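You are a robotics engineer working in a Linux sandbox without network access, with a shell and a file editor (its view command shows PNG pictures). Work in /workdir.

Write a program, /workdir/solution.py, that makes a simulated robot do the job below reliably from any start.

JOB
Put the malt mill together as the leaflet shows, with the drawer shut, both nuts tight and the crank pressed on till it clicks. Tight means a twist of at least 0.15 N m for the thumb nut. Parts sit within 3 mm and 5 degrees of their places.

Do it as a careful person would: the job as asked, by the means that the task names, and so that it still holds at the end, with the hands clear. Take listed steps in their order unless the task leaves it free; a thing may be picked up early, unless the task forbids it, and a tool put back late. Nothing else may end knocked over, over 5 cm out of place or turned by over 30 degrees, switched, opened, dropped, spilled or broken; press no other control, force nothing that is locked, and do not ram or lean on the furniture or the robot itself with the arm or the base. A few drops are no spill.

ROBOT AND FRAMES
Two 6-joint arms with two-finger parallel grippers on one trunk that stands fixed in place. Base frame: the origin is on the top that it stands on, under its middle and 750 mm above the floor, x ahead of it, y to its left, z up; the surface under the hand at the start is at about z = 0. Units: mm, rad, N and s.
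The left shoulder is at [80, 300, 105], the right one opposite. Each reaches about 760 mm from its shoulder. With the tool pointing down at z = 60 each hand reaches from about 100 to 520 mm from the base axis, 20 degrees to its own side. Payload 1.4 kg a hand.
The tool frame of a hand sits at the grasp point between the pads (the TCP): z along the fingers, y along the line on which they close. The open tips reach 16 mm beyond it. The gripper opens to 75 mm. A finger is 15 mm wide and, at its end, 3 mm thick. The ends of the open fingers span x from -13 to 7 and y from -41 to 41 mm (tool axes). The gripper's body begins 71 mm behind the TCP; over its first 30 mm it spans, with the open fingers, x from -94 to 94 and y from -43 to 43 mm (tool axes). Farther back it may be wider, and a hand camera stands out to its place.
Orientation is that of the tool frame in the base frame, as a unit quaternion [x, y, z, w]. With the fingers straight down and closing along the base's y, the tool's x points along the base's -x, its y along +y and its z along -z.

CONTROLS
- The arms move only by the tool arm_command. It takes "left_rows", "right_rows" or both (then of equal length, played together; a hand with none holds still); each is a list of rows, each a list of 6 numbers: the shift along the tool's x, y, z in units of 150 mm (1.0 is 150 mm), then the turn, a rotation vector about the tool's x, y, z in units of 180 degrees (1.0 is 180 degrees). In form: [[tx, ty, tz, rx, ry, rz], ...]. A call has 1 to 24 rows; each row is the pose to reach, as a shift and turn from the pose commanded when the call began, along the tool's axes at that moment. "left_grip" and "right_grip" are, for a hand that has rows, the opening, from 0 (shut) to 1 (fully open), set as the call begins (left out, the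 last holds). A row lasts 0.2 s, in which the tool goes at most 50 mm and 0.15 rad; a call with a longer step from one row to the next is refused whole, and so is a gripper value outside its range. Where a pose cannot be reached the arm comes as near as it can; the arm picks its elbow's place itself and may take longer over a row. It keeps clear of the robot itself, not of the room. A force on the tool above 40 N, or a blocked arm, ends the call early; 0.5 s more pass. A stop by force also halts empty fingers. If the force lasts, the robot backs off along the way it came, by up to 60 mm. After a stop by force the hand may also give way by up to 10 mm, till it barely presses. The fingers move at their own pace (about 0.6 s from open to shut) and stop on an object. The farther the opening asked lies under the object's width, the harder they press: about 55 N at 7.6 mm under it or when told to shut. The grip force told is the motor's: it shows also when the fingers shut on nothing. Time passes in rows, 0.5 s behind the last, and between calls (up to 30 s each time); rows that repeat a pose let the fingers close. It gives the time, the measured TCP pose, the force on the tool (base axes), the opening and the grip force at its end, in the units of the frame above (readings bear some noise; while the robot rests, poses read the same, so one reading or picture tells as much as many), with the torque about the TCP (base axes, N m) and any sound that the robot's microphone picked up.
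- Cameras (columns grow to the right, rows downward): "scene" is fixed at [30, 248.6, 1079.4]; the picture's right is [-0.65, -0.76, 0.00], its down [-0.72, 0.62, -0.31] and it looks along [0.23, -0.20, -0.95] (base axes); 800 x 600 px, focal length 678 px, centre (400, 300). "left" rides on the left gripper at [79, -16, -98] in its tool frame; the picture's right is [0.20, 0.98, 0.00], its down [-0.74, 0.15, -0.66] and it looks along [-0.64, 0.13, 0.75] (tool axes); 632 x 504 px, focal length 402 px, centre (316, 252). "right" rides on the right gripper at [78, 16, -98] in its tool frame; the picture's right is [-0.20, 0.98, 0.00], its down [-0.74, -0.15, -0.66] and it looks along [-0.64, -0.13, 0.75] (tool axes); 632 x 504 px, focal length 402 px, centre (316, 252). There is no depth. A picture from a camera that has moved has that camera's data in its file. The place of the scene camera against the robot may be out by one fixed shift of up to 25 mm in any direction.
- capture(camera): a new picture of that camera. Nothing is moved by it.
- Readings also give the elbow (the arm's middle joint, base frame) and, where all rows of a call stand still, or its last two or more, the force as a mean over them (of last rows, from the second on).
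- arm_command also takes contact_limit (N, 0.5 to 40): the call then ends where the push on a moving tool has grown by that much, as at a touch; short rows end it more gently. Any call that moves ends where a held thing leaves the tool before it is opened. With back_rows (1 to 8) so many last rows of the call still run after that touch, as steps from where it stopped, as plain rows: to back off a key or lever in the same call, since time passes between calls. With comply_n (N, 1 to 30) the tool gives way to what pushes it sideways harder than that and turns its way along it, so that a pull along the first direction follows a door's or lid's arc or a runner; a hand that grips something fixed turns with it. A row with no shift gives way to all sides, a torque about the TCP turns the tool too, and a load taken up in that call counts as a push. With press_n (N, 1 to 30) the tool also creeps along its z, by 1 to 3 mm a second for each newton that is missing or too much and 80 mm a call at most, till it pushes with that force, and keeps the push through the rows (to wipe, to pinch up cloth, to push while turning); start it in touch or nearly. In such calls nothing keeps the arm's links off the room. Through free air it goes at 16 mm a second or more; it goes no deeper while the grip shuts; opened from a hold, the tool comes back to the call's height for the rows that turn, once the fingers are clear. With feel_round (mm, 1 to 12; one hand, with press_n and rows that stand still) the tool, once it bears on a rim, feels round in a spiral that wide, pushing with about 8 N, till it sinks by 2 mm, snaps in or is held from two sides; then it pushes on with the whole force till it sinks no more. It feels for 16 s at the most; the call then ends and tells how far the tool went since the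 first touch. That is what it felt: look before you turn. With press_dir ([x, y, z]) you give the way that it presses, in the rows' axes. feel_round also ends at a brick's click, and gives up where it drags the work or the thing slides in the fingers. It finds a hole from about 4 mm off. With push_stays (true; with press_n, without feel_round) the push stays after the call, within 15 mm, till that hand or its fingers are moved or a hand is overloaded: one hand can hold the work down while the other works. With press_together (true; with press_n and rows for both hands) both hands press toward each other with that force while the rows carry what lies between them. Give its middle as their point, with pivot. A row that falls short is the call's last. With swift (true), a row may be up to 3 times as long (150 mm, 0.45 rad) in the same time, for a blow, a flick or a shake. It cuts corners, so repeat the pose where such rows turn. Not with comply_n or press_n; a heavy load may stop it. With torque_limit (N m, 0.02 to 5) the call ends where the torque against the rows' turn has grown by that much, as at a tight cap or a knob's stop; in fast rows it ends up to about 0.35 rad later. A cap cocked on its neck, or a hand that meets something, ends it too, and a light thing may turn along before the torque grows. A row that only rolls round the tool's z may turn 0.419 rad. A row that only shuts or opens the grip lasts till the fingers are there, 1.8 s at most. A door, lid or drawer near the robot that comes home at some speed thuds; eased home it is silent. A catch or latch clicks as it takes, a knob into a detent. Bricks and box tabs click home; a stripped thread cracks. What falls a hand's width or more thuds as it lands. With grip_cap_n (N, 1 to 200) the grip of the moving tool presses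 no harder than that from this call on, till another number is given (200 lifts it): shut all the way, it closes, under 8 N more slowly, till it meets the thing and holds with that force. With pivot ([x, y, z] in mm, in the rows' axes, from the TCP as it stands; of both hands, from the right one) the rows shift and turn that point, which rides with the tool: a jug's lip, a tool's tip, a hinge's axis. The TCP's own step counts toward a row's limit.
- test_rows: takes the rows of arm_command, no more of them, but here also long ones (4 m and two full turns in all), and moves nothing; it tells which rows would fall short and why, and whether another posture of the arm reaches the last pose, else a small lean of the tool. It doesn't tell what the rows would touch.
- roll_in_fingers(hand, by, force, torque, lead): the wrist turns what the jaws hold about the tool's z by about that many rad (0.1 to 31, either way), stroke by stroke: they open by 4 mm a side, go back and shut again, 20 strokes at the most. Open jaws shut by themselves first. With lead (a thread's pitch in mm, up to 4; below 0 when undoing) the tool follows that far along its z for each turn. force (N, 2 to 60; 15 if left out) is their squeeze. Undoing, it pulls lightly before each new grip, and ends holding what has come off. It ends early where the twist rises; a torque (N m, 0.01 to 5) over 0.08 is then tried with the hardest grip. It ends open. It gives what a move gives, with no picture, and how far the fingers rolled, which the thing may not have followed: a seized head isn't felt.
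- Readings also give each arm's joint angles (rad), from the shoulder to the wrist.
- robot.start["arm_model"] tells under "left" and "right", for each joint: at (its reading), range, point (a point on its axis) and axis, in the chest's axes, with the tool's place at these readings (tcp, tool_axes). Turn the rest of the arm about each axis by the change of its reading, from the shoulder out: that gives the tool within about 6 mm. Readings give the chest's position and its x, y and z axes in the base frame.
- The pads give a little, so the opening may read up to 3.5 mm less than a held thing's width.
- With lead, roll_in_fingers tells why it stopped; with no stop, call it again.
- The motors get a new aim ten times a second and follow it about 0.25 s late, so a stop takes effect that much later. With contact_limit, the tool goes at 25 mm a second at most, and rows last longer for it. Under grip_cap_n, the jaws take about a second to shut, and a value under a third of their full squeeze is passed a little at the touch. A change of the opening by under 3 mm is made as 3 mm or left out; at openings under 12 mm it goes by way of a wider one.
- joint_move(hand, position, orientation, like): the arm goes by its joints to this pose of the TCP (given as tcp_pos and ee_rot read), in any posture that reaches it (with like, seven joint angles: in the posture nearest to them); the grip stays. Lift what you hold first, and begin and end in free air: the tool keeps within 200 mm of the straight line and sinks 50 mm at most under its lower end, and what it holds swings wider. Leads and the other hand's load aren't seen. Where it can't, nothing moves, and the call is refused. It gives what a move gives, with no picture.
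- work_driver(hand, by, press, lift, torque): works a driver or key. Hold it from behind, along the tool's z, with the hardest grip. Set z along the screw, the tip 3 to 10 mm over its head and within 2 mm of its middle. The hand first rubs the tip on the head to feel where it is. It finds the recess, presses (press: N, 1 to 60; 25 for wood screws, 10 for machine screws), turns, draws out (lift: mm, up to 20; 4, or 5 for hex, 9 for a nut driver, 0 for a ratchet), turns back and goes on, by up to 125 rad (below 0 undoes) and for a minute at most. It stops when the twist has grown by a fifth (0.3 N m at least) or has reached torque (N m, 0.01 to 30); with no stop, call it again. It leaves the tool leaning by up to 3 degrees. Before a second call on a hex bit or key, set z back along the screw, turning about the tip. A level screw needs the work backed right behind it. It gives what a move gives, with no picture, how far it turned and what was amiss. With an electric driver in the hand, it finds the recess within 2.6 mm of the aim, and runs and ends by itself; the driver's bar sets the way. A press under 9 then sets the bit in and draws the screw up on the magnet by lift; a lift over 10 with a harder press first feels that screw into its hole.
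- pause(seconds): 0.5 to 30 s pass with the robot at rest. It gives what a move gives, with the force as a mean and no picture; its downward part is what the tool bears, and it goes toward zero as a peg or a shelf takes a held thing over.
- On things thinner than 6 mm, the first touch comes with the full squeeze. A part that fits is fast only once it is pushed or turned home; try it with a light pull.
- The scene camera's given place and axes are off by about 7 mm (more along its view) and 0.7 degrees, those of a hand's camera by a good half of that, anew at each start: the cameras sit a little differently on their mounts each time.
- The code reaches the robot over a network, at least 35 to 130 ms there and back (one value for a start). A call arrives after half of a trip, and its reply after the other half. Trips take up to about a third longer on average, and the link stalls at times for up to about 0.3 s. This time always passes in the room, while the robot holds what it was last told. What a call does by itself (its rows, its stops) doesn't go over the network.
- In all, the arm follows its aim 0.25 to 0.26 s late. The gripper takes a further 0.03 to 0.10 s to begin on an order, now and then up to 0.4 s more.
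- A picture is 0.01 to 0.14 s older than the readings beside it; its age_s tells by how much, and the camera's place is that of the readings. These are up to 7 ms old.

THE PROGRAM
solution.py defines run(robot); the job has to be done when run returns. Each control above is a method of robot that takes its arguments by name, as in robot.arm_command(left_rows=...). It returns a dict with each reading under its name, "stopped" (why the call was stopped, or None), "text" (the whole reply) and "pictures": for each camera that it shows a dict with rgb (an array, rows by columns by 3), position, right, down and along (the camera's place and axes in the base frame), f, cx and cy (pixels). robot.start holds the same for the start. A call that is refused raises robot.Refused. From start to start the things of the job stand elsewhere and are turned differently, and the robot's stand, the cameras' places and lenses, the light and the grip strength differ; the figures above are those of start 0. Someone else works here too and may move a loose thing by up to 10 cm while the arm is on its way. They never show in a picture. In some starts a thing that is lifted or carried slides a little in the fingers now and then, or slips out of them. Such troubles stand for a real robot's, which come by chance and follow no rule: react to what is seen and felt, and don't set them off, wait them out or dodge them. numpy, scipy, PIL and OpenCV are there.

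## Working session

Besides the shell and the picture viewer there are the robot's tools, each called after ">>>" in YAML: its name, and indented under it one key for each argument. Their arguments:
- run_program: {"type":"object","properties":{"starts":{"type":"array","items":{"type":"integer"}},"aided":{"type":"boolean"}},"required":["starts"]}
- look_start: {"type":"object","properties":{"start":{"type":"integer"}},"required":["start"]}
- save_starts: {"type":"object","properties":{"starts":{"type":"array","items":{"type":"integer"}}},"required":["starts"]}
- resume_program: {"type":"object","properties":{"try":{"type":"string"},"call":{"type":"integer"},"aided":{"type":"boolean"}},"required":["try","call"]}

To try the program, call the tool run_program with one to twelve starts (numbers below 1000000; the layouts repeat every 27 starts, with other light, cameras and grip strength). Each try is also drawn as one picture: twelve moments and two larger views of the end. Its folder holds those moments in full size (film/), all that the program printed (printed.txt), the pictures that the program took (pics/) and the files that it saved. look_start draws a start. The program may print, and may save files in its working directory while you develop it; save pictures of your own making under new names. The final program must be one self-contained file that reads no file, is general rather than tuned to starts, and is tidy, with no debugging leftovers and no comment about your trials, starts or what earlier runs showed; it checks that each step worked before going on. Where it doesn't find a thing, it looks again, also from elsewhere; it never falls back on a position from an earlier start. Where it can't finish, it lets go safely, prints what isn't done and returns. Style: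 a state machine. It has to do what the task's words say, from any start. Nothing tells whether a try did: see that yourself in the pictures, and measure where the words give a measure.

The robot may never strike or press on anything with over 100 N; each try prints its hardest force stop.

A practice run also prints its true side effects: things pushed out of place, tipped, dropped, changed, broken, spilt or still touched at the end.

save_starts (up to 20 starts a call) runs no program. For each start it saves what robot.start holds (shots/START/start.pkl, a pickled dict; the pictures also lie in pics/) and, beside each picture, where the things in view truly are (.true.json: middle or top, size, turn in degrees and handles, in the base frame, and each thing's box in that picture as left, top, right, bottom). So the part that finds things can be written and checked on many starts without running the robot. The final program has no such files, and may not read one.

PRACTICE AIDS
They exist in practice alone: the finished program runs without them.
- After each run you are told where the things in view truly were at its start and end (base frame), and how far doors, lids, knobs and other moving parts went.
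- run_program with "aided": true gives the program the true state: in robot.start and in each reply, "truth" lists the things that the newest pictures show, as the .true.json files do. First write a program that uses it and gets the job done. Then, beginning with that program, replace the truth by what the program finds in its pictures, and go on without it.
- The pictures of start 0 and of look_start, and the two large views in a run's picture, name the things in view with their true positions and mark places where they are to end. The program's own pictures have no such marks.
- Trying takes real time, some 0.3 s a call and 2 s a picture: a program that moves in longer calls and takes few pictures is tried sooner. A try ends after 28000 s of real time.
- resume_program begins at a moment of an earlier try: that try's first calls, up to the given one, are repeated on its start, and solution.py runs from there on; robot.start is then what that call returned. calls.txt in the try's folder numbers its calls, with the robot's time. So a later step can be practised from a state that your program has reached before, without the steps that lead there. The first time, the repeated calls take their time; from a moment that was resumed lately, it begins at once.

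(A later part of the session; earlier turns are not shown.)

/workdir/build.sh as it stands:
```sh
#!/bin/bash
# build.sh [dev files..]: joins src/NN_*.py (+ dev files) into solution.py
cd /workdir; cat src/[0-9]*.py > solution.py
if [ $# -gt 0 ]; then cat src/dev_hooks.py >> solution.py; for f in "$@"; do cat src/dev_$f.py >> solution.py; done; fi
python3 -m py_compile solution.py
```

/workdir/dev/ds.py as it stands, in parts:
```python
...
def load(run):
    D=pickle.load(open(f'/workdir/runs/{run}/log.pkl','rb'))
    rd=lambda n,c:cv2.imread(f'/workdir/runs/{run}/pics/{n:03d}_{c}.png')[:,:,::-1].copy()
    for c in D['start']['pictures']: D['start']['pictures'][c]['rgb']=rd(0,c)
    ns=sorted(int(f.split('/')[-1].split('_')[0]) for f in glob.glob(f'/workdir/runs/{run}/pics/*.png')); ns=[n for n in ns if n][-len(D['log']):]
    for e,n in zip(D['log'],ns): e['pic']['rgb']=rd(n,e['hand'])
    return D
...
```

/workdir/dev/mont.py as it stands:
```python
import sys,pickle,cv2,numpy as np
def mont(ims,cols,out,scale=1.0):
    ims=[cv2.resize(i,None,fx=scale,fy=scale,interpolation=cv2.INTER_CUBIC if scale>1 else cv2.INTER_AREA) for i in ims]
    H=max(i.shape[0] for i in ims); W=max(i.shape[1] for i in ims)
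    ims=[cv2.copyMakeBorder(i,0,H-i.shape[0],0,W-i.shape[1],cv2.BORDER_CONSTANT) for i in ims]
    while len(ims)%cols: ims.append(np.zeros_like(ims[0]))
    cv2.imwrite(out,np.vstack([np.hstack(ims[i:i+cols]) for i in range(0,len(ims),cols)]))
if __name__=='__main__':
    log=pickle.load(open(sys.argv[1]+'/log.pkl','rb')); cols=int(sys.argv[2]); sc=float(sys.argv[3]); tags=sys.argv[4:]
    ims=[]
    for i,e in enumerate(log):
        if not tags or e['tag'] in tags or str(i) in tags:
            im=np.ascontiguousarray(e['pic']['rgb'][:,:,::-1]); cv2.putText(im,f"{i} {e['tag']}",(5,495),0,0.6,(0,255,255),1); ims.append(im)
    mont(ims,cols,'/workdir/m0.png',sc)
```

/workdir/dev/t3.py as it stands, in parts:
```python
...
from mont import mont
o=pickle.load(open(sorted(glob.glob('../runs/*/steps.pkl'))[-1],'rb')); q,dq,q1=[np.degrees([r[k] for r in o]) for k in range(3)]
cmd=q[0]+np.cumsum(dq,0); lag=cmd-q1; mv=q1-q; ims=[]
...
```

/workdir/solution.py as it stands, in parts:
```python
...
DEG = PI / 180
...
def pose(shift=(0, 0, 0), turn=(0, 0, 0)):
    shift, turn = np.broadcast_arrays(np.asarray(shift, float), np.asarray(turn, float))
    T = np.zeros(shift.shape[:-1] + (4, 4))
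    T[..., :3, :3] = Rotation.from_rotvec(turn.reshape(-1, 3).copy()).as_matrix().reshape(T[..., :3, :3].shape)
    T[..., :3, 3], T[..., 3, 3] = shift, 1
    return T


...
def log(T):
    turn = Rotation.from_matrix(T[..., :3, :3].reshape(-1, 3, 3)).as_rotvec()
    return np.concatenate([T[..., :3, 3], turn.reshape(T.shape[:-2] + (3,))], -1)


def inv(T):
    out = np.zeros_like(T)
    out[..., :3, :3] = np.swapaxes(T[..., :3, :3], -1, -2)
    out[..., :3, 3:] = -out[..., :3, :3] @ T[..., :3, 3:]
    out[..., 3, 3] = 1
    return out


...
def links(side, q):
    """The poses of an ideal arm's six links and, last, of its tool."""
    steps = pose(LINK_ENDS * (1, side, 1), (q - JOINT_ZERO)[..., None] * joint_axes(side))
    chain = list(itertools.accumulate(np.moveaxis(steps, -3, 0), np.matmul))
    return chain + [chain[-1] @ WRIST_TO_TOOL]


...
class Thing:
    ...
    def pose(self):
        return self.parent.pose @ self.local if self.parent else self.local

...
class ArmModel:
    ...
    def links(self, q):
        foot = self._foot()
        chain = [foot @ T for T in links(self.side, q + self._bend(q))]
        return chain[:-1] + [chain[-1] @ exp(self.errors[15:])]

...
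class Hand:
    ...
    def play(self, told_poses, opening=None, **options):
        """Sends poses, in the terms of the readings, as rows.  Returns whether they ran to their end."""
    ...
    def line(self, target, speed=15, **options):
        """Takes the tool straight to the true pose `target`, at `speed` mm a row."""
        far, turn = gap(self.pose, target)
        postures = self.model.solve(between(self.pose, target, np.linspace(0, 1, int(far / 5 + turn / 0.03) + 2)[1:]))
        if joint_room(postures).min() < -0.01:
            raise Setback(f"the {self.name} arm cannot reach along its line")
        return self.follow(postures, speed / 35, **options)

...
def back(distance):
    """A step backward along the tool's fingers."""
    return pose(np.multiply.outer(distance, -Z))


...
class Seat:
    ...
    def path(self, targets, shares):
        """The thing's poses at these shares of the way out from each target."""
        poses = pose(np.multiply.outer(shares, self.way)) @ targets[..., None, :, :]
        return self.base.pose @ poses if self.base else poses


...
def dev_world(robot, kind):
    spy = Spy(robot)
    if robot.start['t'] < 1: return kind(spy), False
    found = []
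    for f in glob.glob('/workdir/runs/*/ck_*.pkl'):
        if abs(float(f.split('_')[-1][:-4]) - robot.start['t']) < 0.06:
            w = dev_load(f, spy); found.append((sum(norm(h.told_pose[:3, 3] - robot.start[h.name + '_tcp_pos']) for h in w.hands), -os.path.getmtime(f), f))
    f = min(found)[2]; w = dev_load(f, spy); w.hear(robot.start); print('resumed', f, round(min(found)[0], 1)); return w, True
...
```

View /workdir/m0.png

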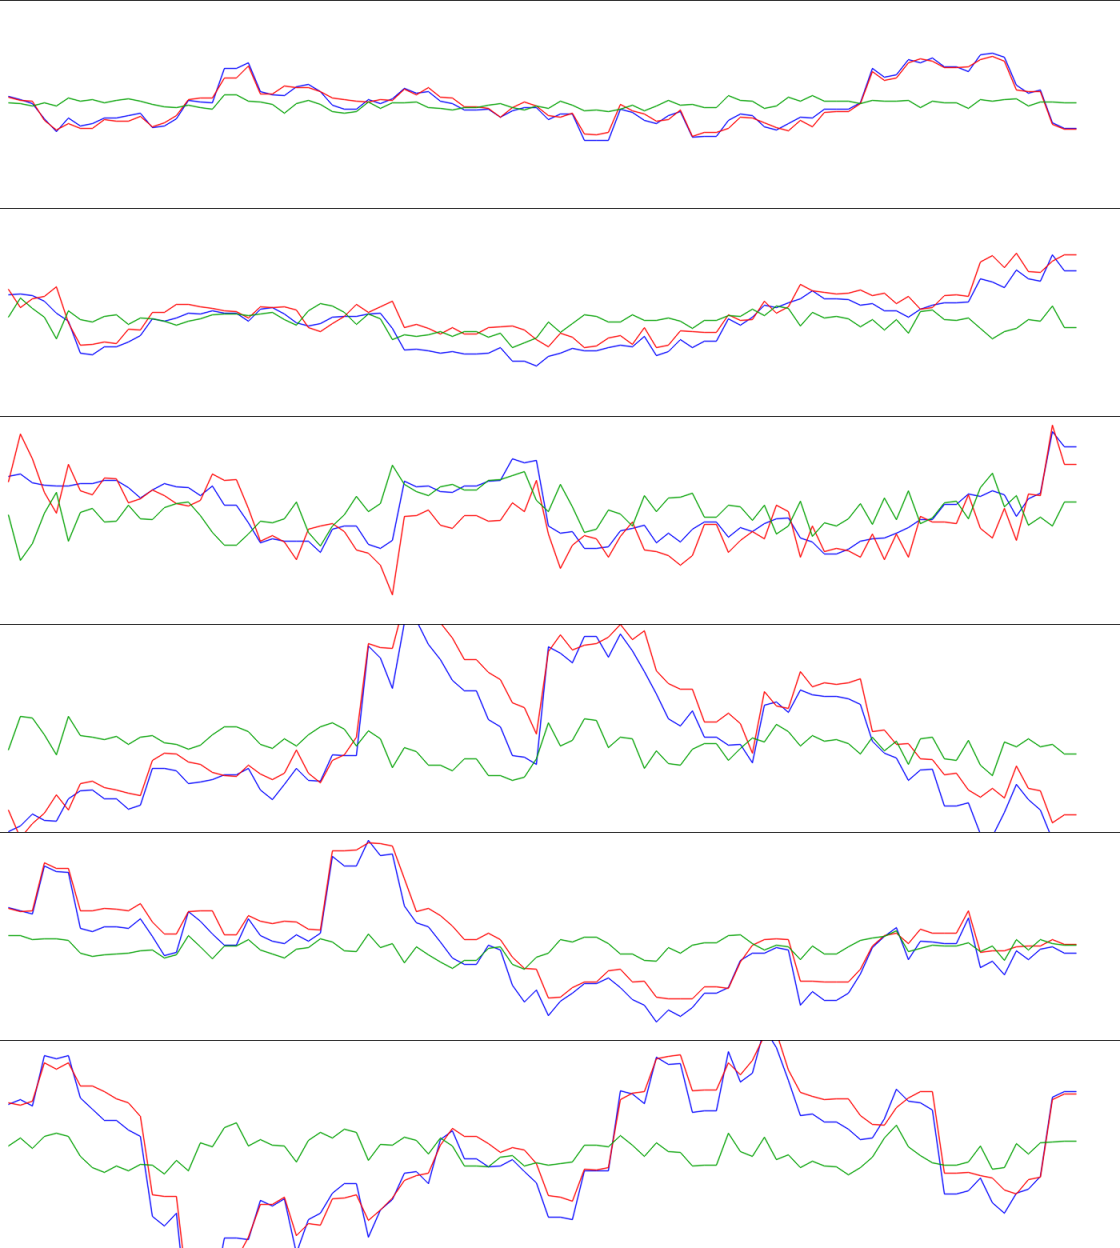

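```bash
cd /workdir/dev; cat > t4.py <<'E'
import sys,pickle,numpy as np,cv2,glob
sys.path.insert(0,'..')
from solution import *
from mont import mont
np.set_printoptions(precision=2,suppress=True,linewidth=170)
o=pickle.load(open(sorted(glob.glob('../runs/*/steps.pkl'))[-1],'rb')); q,dq,q1=[np.array([r[k] for r in o]) for k in range(3)]
T0,G,T1=[links(-1,a)[-1] for a in (q,q+dq,q1)]
C=[T0[0]]
for a,g in zip(T0,G): C.append(C[-1]@inv(a)@g)
C=np.array(C[1:]); lag=log(inv(T1)@C)*np.repeat([1,57.3],3); want=log(inv(T0)@G)*np.repeat([1,57.3],3); got=log(inv(T0)@T1)*np.repeat([1,57.3],3)
print('lag sd',lag.std(0),'step err',(got-want).std(0),'want',want.std(0))
print(np.linalg.lstsq(np.c_[want[1:],lag[:-1],np.ones(89)],got[1:],rcond=None)[0].T)
for k in range(9,90,10): print(k,got[k],np.degrees(q1[k]-q[k]))
for k in range(0,9): print(k,want[k],got[k],np.degrees(dq[k]),np.degrees(q1[k]-q[k]))
E
python3 t4.py
```

```text
lag sd [0.74 0.8  0.84 0.21 0.18 0.31] step err [0.79 0.8  0.9  0.19 0.19 0.28] want [2.25 2.45 1.98 0.52 0.55 0.75]
[[ 0.91  0.07  0.08  0.3  -0.15 -0.05  0.83  0.13  0.02  0.46 -1.2   0.24  0.23]
 [-0.02  0.85 -0.1   0.31 -0.07 -0.16  0.01  0.45  0.08  0.23 -0.04 -0.01 -0.29]
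 [ 0.34 -0.09  0.93 -0.42 -1.24  0.22  0.28  0.09  0.55  0.15 -0.99 -0.26  0.19]
 [ 0.07 -0.03  0.05  0.57 -0.23  0.04  0.01  0.02  0.02  0.41 -0.07 -0.02  0.16]
 [ 0.02  0.01  0.02 -0.03  0.78 -0.01  0.07  0.02 -0.   -0.03  0.4   0.04  0.08]
 [ 0.04 -0.03  0.02 -0.11 -0.19  0.8  -0.01  0.02 -0.02 -0.27  0.19  0.44 -0.06]]
9 [-0.49 -0.2  -0.23 -0.06 -0.1  -0.09] [-0.04 -0.03 -0.03 -0.06 -0.01 -0.16]
19 [ 0.03 -0.09 -0.01 -0.    0.   -0.11] [ 0.   -0.01  0.01 -0.    0.   -0.11]
29 [ 0.04 -0.31  0.1   0.15  0.2   0.06] [-0.04  0.27 -0.41  0.39  0.03  0.08]
39 [ 0.  0. -0.  0.  0.  0.] [0. 0. 0. 0. 0. 0.]
49 [-0.12 -0.03 -0.06  0.    0.    0.  ] [-0.01  0.03 -0.07  0.04 -0.   -0.01]
59 [0. 0. 0. 0. 0. 0.] [0. 0. 0. 0. 0. 0.]
69 [0.12 0.03 0.06 0.   0.   0.  ] [ 0.01 -0.03  0.07 -0.04  0.    0.01]
79 [-0.04  0.   -0.09  0.    0.   -0.  ] [ 0.    0.01 -0.04  0.03  0.    0.  ]
89 [0. 0. 0. 0. 0. 0.] [0. 0. 0. 0. 0. 0.]
0 [-3.73  1.84  4.1   0.36 -0.91  0.51] [-2.36  0.9   4.19  0.6  -0.49  0.49] [ 0.16  0.37  0.2  -1.17  0.81  0.54] [ 0.12  0.49  0.07 -0.68  0.8   0.58]
1 [ 0.57 -0.55  0.31  0.07  0.22  0.15] [ 1.33 -0.66  1.61 -0.02  0.08 -0.01] [-0.08  0.02  0.05  0.14 -0.07  0.12] [-0.06 -0.42  1.09 -0.63 -0.08 -0.06]
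2 [-0.01 -0.89 -0.97  0.01  0.08 -0.07] [-0.91  0.05 -0.81  0.02 -0.05  0.12] [-0.09 -0.03 -0.19  0.27 -0.06 -0.15] [-0.03  0.21 -0.56  0.31  0.03  0.08]
3 [-3.64 -3.8  -0.23  0.91 -0.84  1.55] [-4.93 -4.19 -1.57  0.88 -0.93  1.38] [-0.36 -0.14 -0.05 -0.15  1.09  1.15] [-0.43  0.06 -0.76  0.23  1.08  0.89]
4 [-1.24 -1.65 -1.45 -0.15 -0.19  0.25] [-0.56 -1.24 -0.3   0.05  0.2   0.01] [-0.29 -0.26 -0.01 -0.03 -0.13 -0.08] [-0.22  0.22 -0.48  0.43 -0.13 -0.16]
5 [ 2.7   0.67 -2.07  0.03  0.29 -0.28] [ 2.44 -0.49 -1.47 -0.07 -0.05  0.02] [ 0.32 -0.19  0.    0.52 -0.02  0.08] [ 0.15 -0.82  1.12 -0.35  0.01  0.14]
6 [ 1.14  0.22 -5.   -1.28  0.21 -0.7 ] [ 0.26  0.31 -6.31 -1.05  0.05 -0.31] [-0.18 -0.72  0.05  0.17 -1.28 -0.97] [-0.11 -0.51 -0.6   0.6  -0.97 -0.51]
7 [ 0.31  0.18 -0.36 -0.08  0.03 -0.3 ] [-0.08  0.   -0.18  0.    0.   -0.  ] [ 0.05 -0.04 -0.    0.03 -0.07 -0.26] [ 0.    0.03 -0.09  0.06  0.    0.  ]
8 [ 0.07  0.83  1.5   0.07  0.   -0.39] [ 1.56  0.81  1.63  0.12  0.22 -0.39] [ 0.13  0.18  0.07 -0.2   0.1  -0.26] [ 0.2   0.06  0.38 -0.15  0.07 -0.14]
```

```bash
cd /workdir; cat > src/dev_b.py <<'E'
def run(robot):
    w, resumed = dev_world(robot, Worker); h = w.hands[1]
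    h.line(pose(40 * Z) @ h.pose @ back(30), 8)
    out = []; rng = np.random.default_rng(1); q0 = h.model.q.copy()
    for k in range(100):
        q = h.model.q.copy()
        dq = rng.normal(size=6) * DEG * np.array([.3, .3, .4, .6, .6, .8]) * (0.4 if k % 3 else 1.5) - 0.1 * (q - q0)
        if k < 50: qs = q + np.outer(np.arange(1, 9) / 8, dq)
        else: qs = q + np.outer([.3, .7] + [1] * 9, dq) + np.outer([0, 0, 1, -.85, .7, -.55, .42, -.3, .2, -.1, 0], np.array([.2, .25, .3, .5, .5, .7]) * DEG)
        h.play(links(h.side, qs)[-1])
        out.append((q, dq, h.model.q.copy(), h.force, h.torque))
    pickle.dump(out, open('steps.pkl', 'wb'))
E
./build.sh b; cat > dev/t4.py <<'E'
import sys,pickle,numpy as np,cv2,glob
sys.path.insert(0,'/workdir')
from solution import *
from mont import mont
np.set_printoptions(precision=2,suppress=True,linewidth=170)
o=pickle.load(open(sorted(glob.glob('/workdir/runs/*/steps.pkl'))[-1],'rb')); q,dq,q1=[np.array([r[k] for r in o]) for k in range(3)]
T0,G,T1=[links(-1,a)[-1] for a in (q,q+dq,q1)]
want=log(inv(T0)@G)*np.repeat([1,57.3],3); got=log(inv(T0)@T1)*np.repeat([1,57.3],3)
for s in (slice(1,50),slice(51,100)): print('step err',(got-want)[s].std(0),np.degrees(q1-q-dq)[s].std(0))
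lag=np.degrees(q[0]+np.cumsum(dq,0)-q1); mv=np.degrees(q1-q); ims=[]
for j in range(6):
    im=np.full((300,400,3),255,np.uint8); cv2.line(im,(200,0),(200,400),(200,200,200)); cv2.line(im,(0,150),(400,150),(200,200,200))
    for k in range(len(q)): cv2.circle(im,(int(200+mv[k,j]*150),int(150-(lag[k,j]-lag[:,j].mean())*250)),3,(255,0,0) if k<50 else (0,0,255),-1)
    ims.append(im)
mont(ims,3,'/workdir/m0.png',1)
E
```

```text
(no output)
```

>>> resume_program:
  try: "011_start0"
  call: 91

```text
start 0: the program ran to its end; ended at 435 s after 101 calls; force stops 0; side effects: none; picture: runs/014_start0/film.png
truly, at the start (base frame, mm): malt mill frame middle [344.0, 25.0, 77.0], turned 21.0 degrees; short roller middle [265.0, -267.0, 30.0], turned -90.0 degrees; drive roller middle [288.0, -332.0, 30.0], turned -90.0 degrees; bearing cap middle [440.0, -200.0, 28.0], turned -90.0 degrees; bearing cap middle [440.0, -255.0, 28.0], turned -90.0 degrees; mill hopper middle [404.0, 217.0, 80.0], turned -94.0 degrees; hopper lid middle [450.0, 407.0, 36.0], turned -103.0 degrees; grist drawer middle [244.0, 274.0, 36.0], turned -94.0 degrees; thumb nut middle [395.0, -145.0, 9.0], turned 5.0 degrees; thumb nut middle [333.0, -191.0, 16.0], turned -26.0 degrees; mill crank middle [442.0, -344.0, 19.0], turned 0.0 degrees; roller board middle [350.0, -275.0, 20.0], turned -90.0 degrees; hopper board middle [329.0, 298.0, 9.0], turned -94.0 degrees; malt mill leaflet middle [639.0, 73.0, 133.0], turned -94.0 degrees
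truly, at the end (base frame, mm): malt mill frame middle [344.0, 25.0, 77.0], turned 21.0 degrees; short roller middle [265.0, -267.0, 30.0], turned -90.0 degrees; drive roller middle [373.0, 17.0, 108.0], turned -69.0 degrees; bearing cap middle [440.0, -200.0, 28.0], turned -90.0 degrees; bearing cap middle [440.0, -255.0, 28.0], turned -90.0 degrees; mill hopper middle [404.0, 217.0, 80.0], turned -94.0 degrees; hopper lid middle [450.0, 407.0, 36.0], turned -103.0 degrees; grist drawer middle [244.0, 274.0, 36.0], turned -94.0 degrees; thumb nut middle [395.0, -145.0, 9.0], turned 5.0 degrees; thumb nut middle [333.0, -191.0, 16.0], turned -26.0 degrees; mill crank middle [441.0, -344.0, 19.0], turned 0.0 degrees; hopper board middle [329.0, 298.0, 9.0], turned -94.0 degrees; malt mill leaflet middle [639.0, 73.0, 133.0], turned -94.0 degrees; roller board middle [350.0, -275.0, 20.0], turned -90.0 degrees
resumed /workdir/runs/011_start0/ck_91_179.60.pkl 0.4
```

```bash
cd /workdir/dev; python3 t4.py
```

```text
step err [1.03 0.78 0.97 0.21 0.27 0.3 ] [0.11 0.24 0.53 0.41 0.24 0.27]
step err [0.76 0.5  0.78 0.13 0.18 0.14] [0.09 0.19 0.37 0.2  0.15 0.12]
```

View /workdir/m0.png

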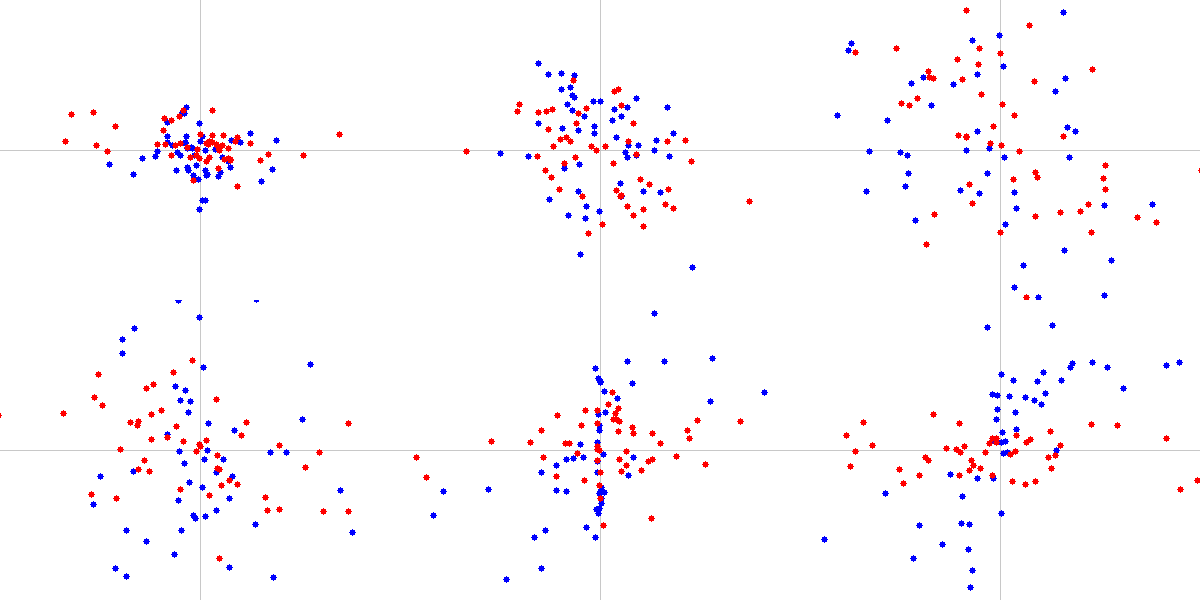

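```bash
cd /workdir; wc -l src/*.py; cat build.sh; ls runs
```

```text
  161 src/10_geometry.py
  254 src/20_shapes.py
  147 src/30_belief.py
  263 src/40_vision.py
  216 src/50_motion.py
  271 src/60_world.py
  125 src/70_grasps.py
   98 src/80_skills.py
   15 src/dev_a.py
   12 src/dev_b.py
   66 src/dev_hooks.py
    7 src/dev_survey.py
 1635 total
#!/bin/bash
# build.sh [dev files..]: joins src/NN_*.py (+ dev files) into solution.py
cd /workdir; cat src/[0-9]*.py > solution.py
if [ $# -gt 0 ]; then cat src/dev_hooks.py >> solution.py; for f in "$@"; do cat src/dev_$f.py >> solution.py; done; fi
python3 -m py_compile solution.py
003_start4
004_start4
005_start4
006_start31
006_start4
007_start4
008_start4
009_start4
010_start54
010_start56
010_start61
010_start64
010_start66
010_start67
010_start69
010_start73
010_start74
010_start76
011_start0
012_start0
013_start0
014_start0
```

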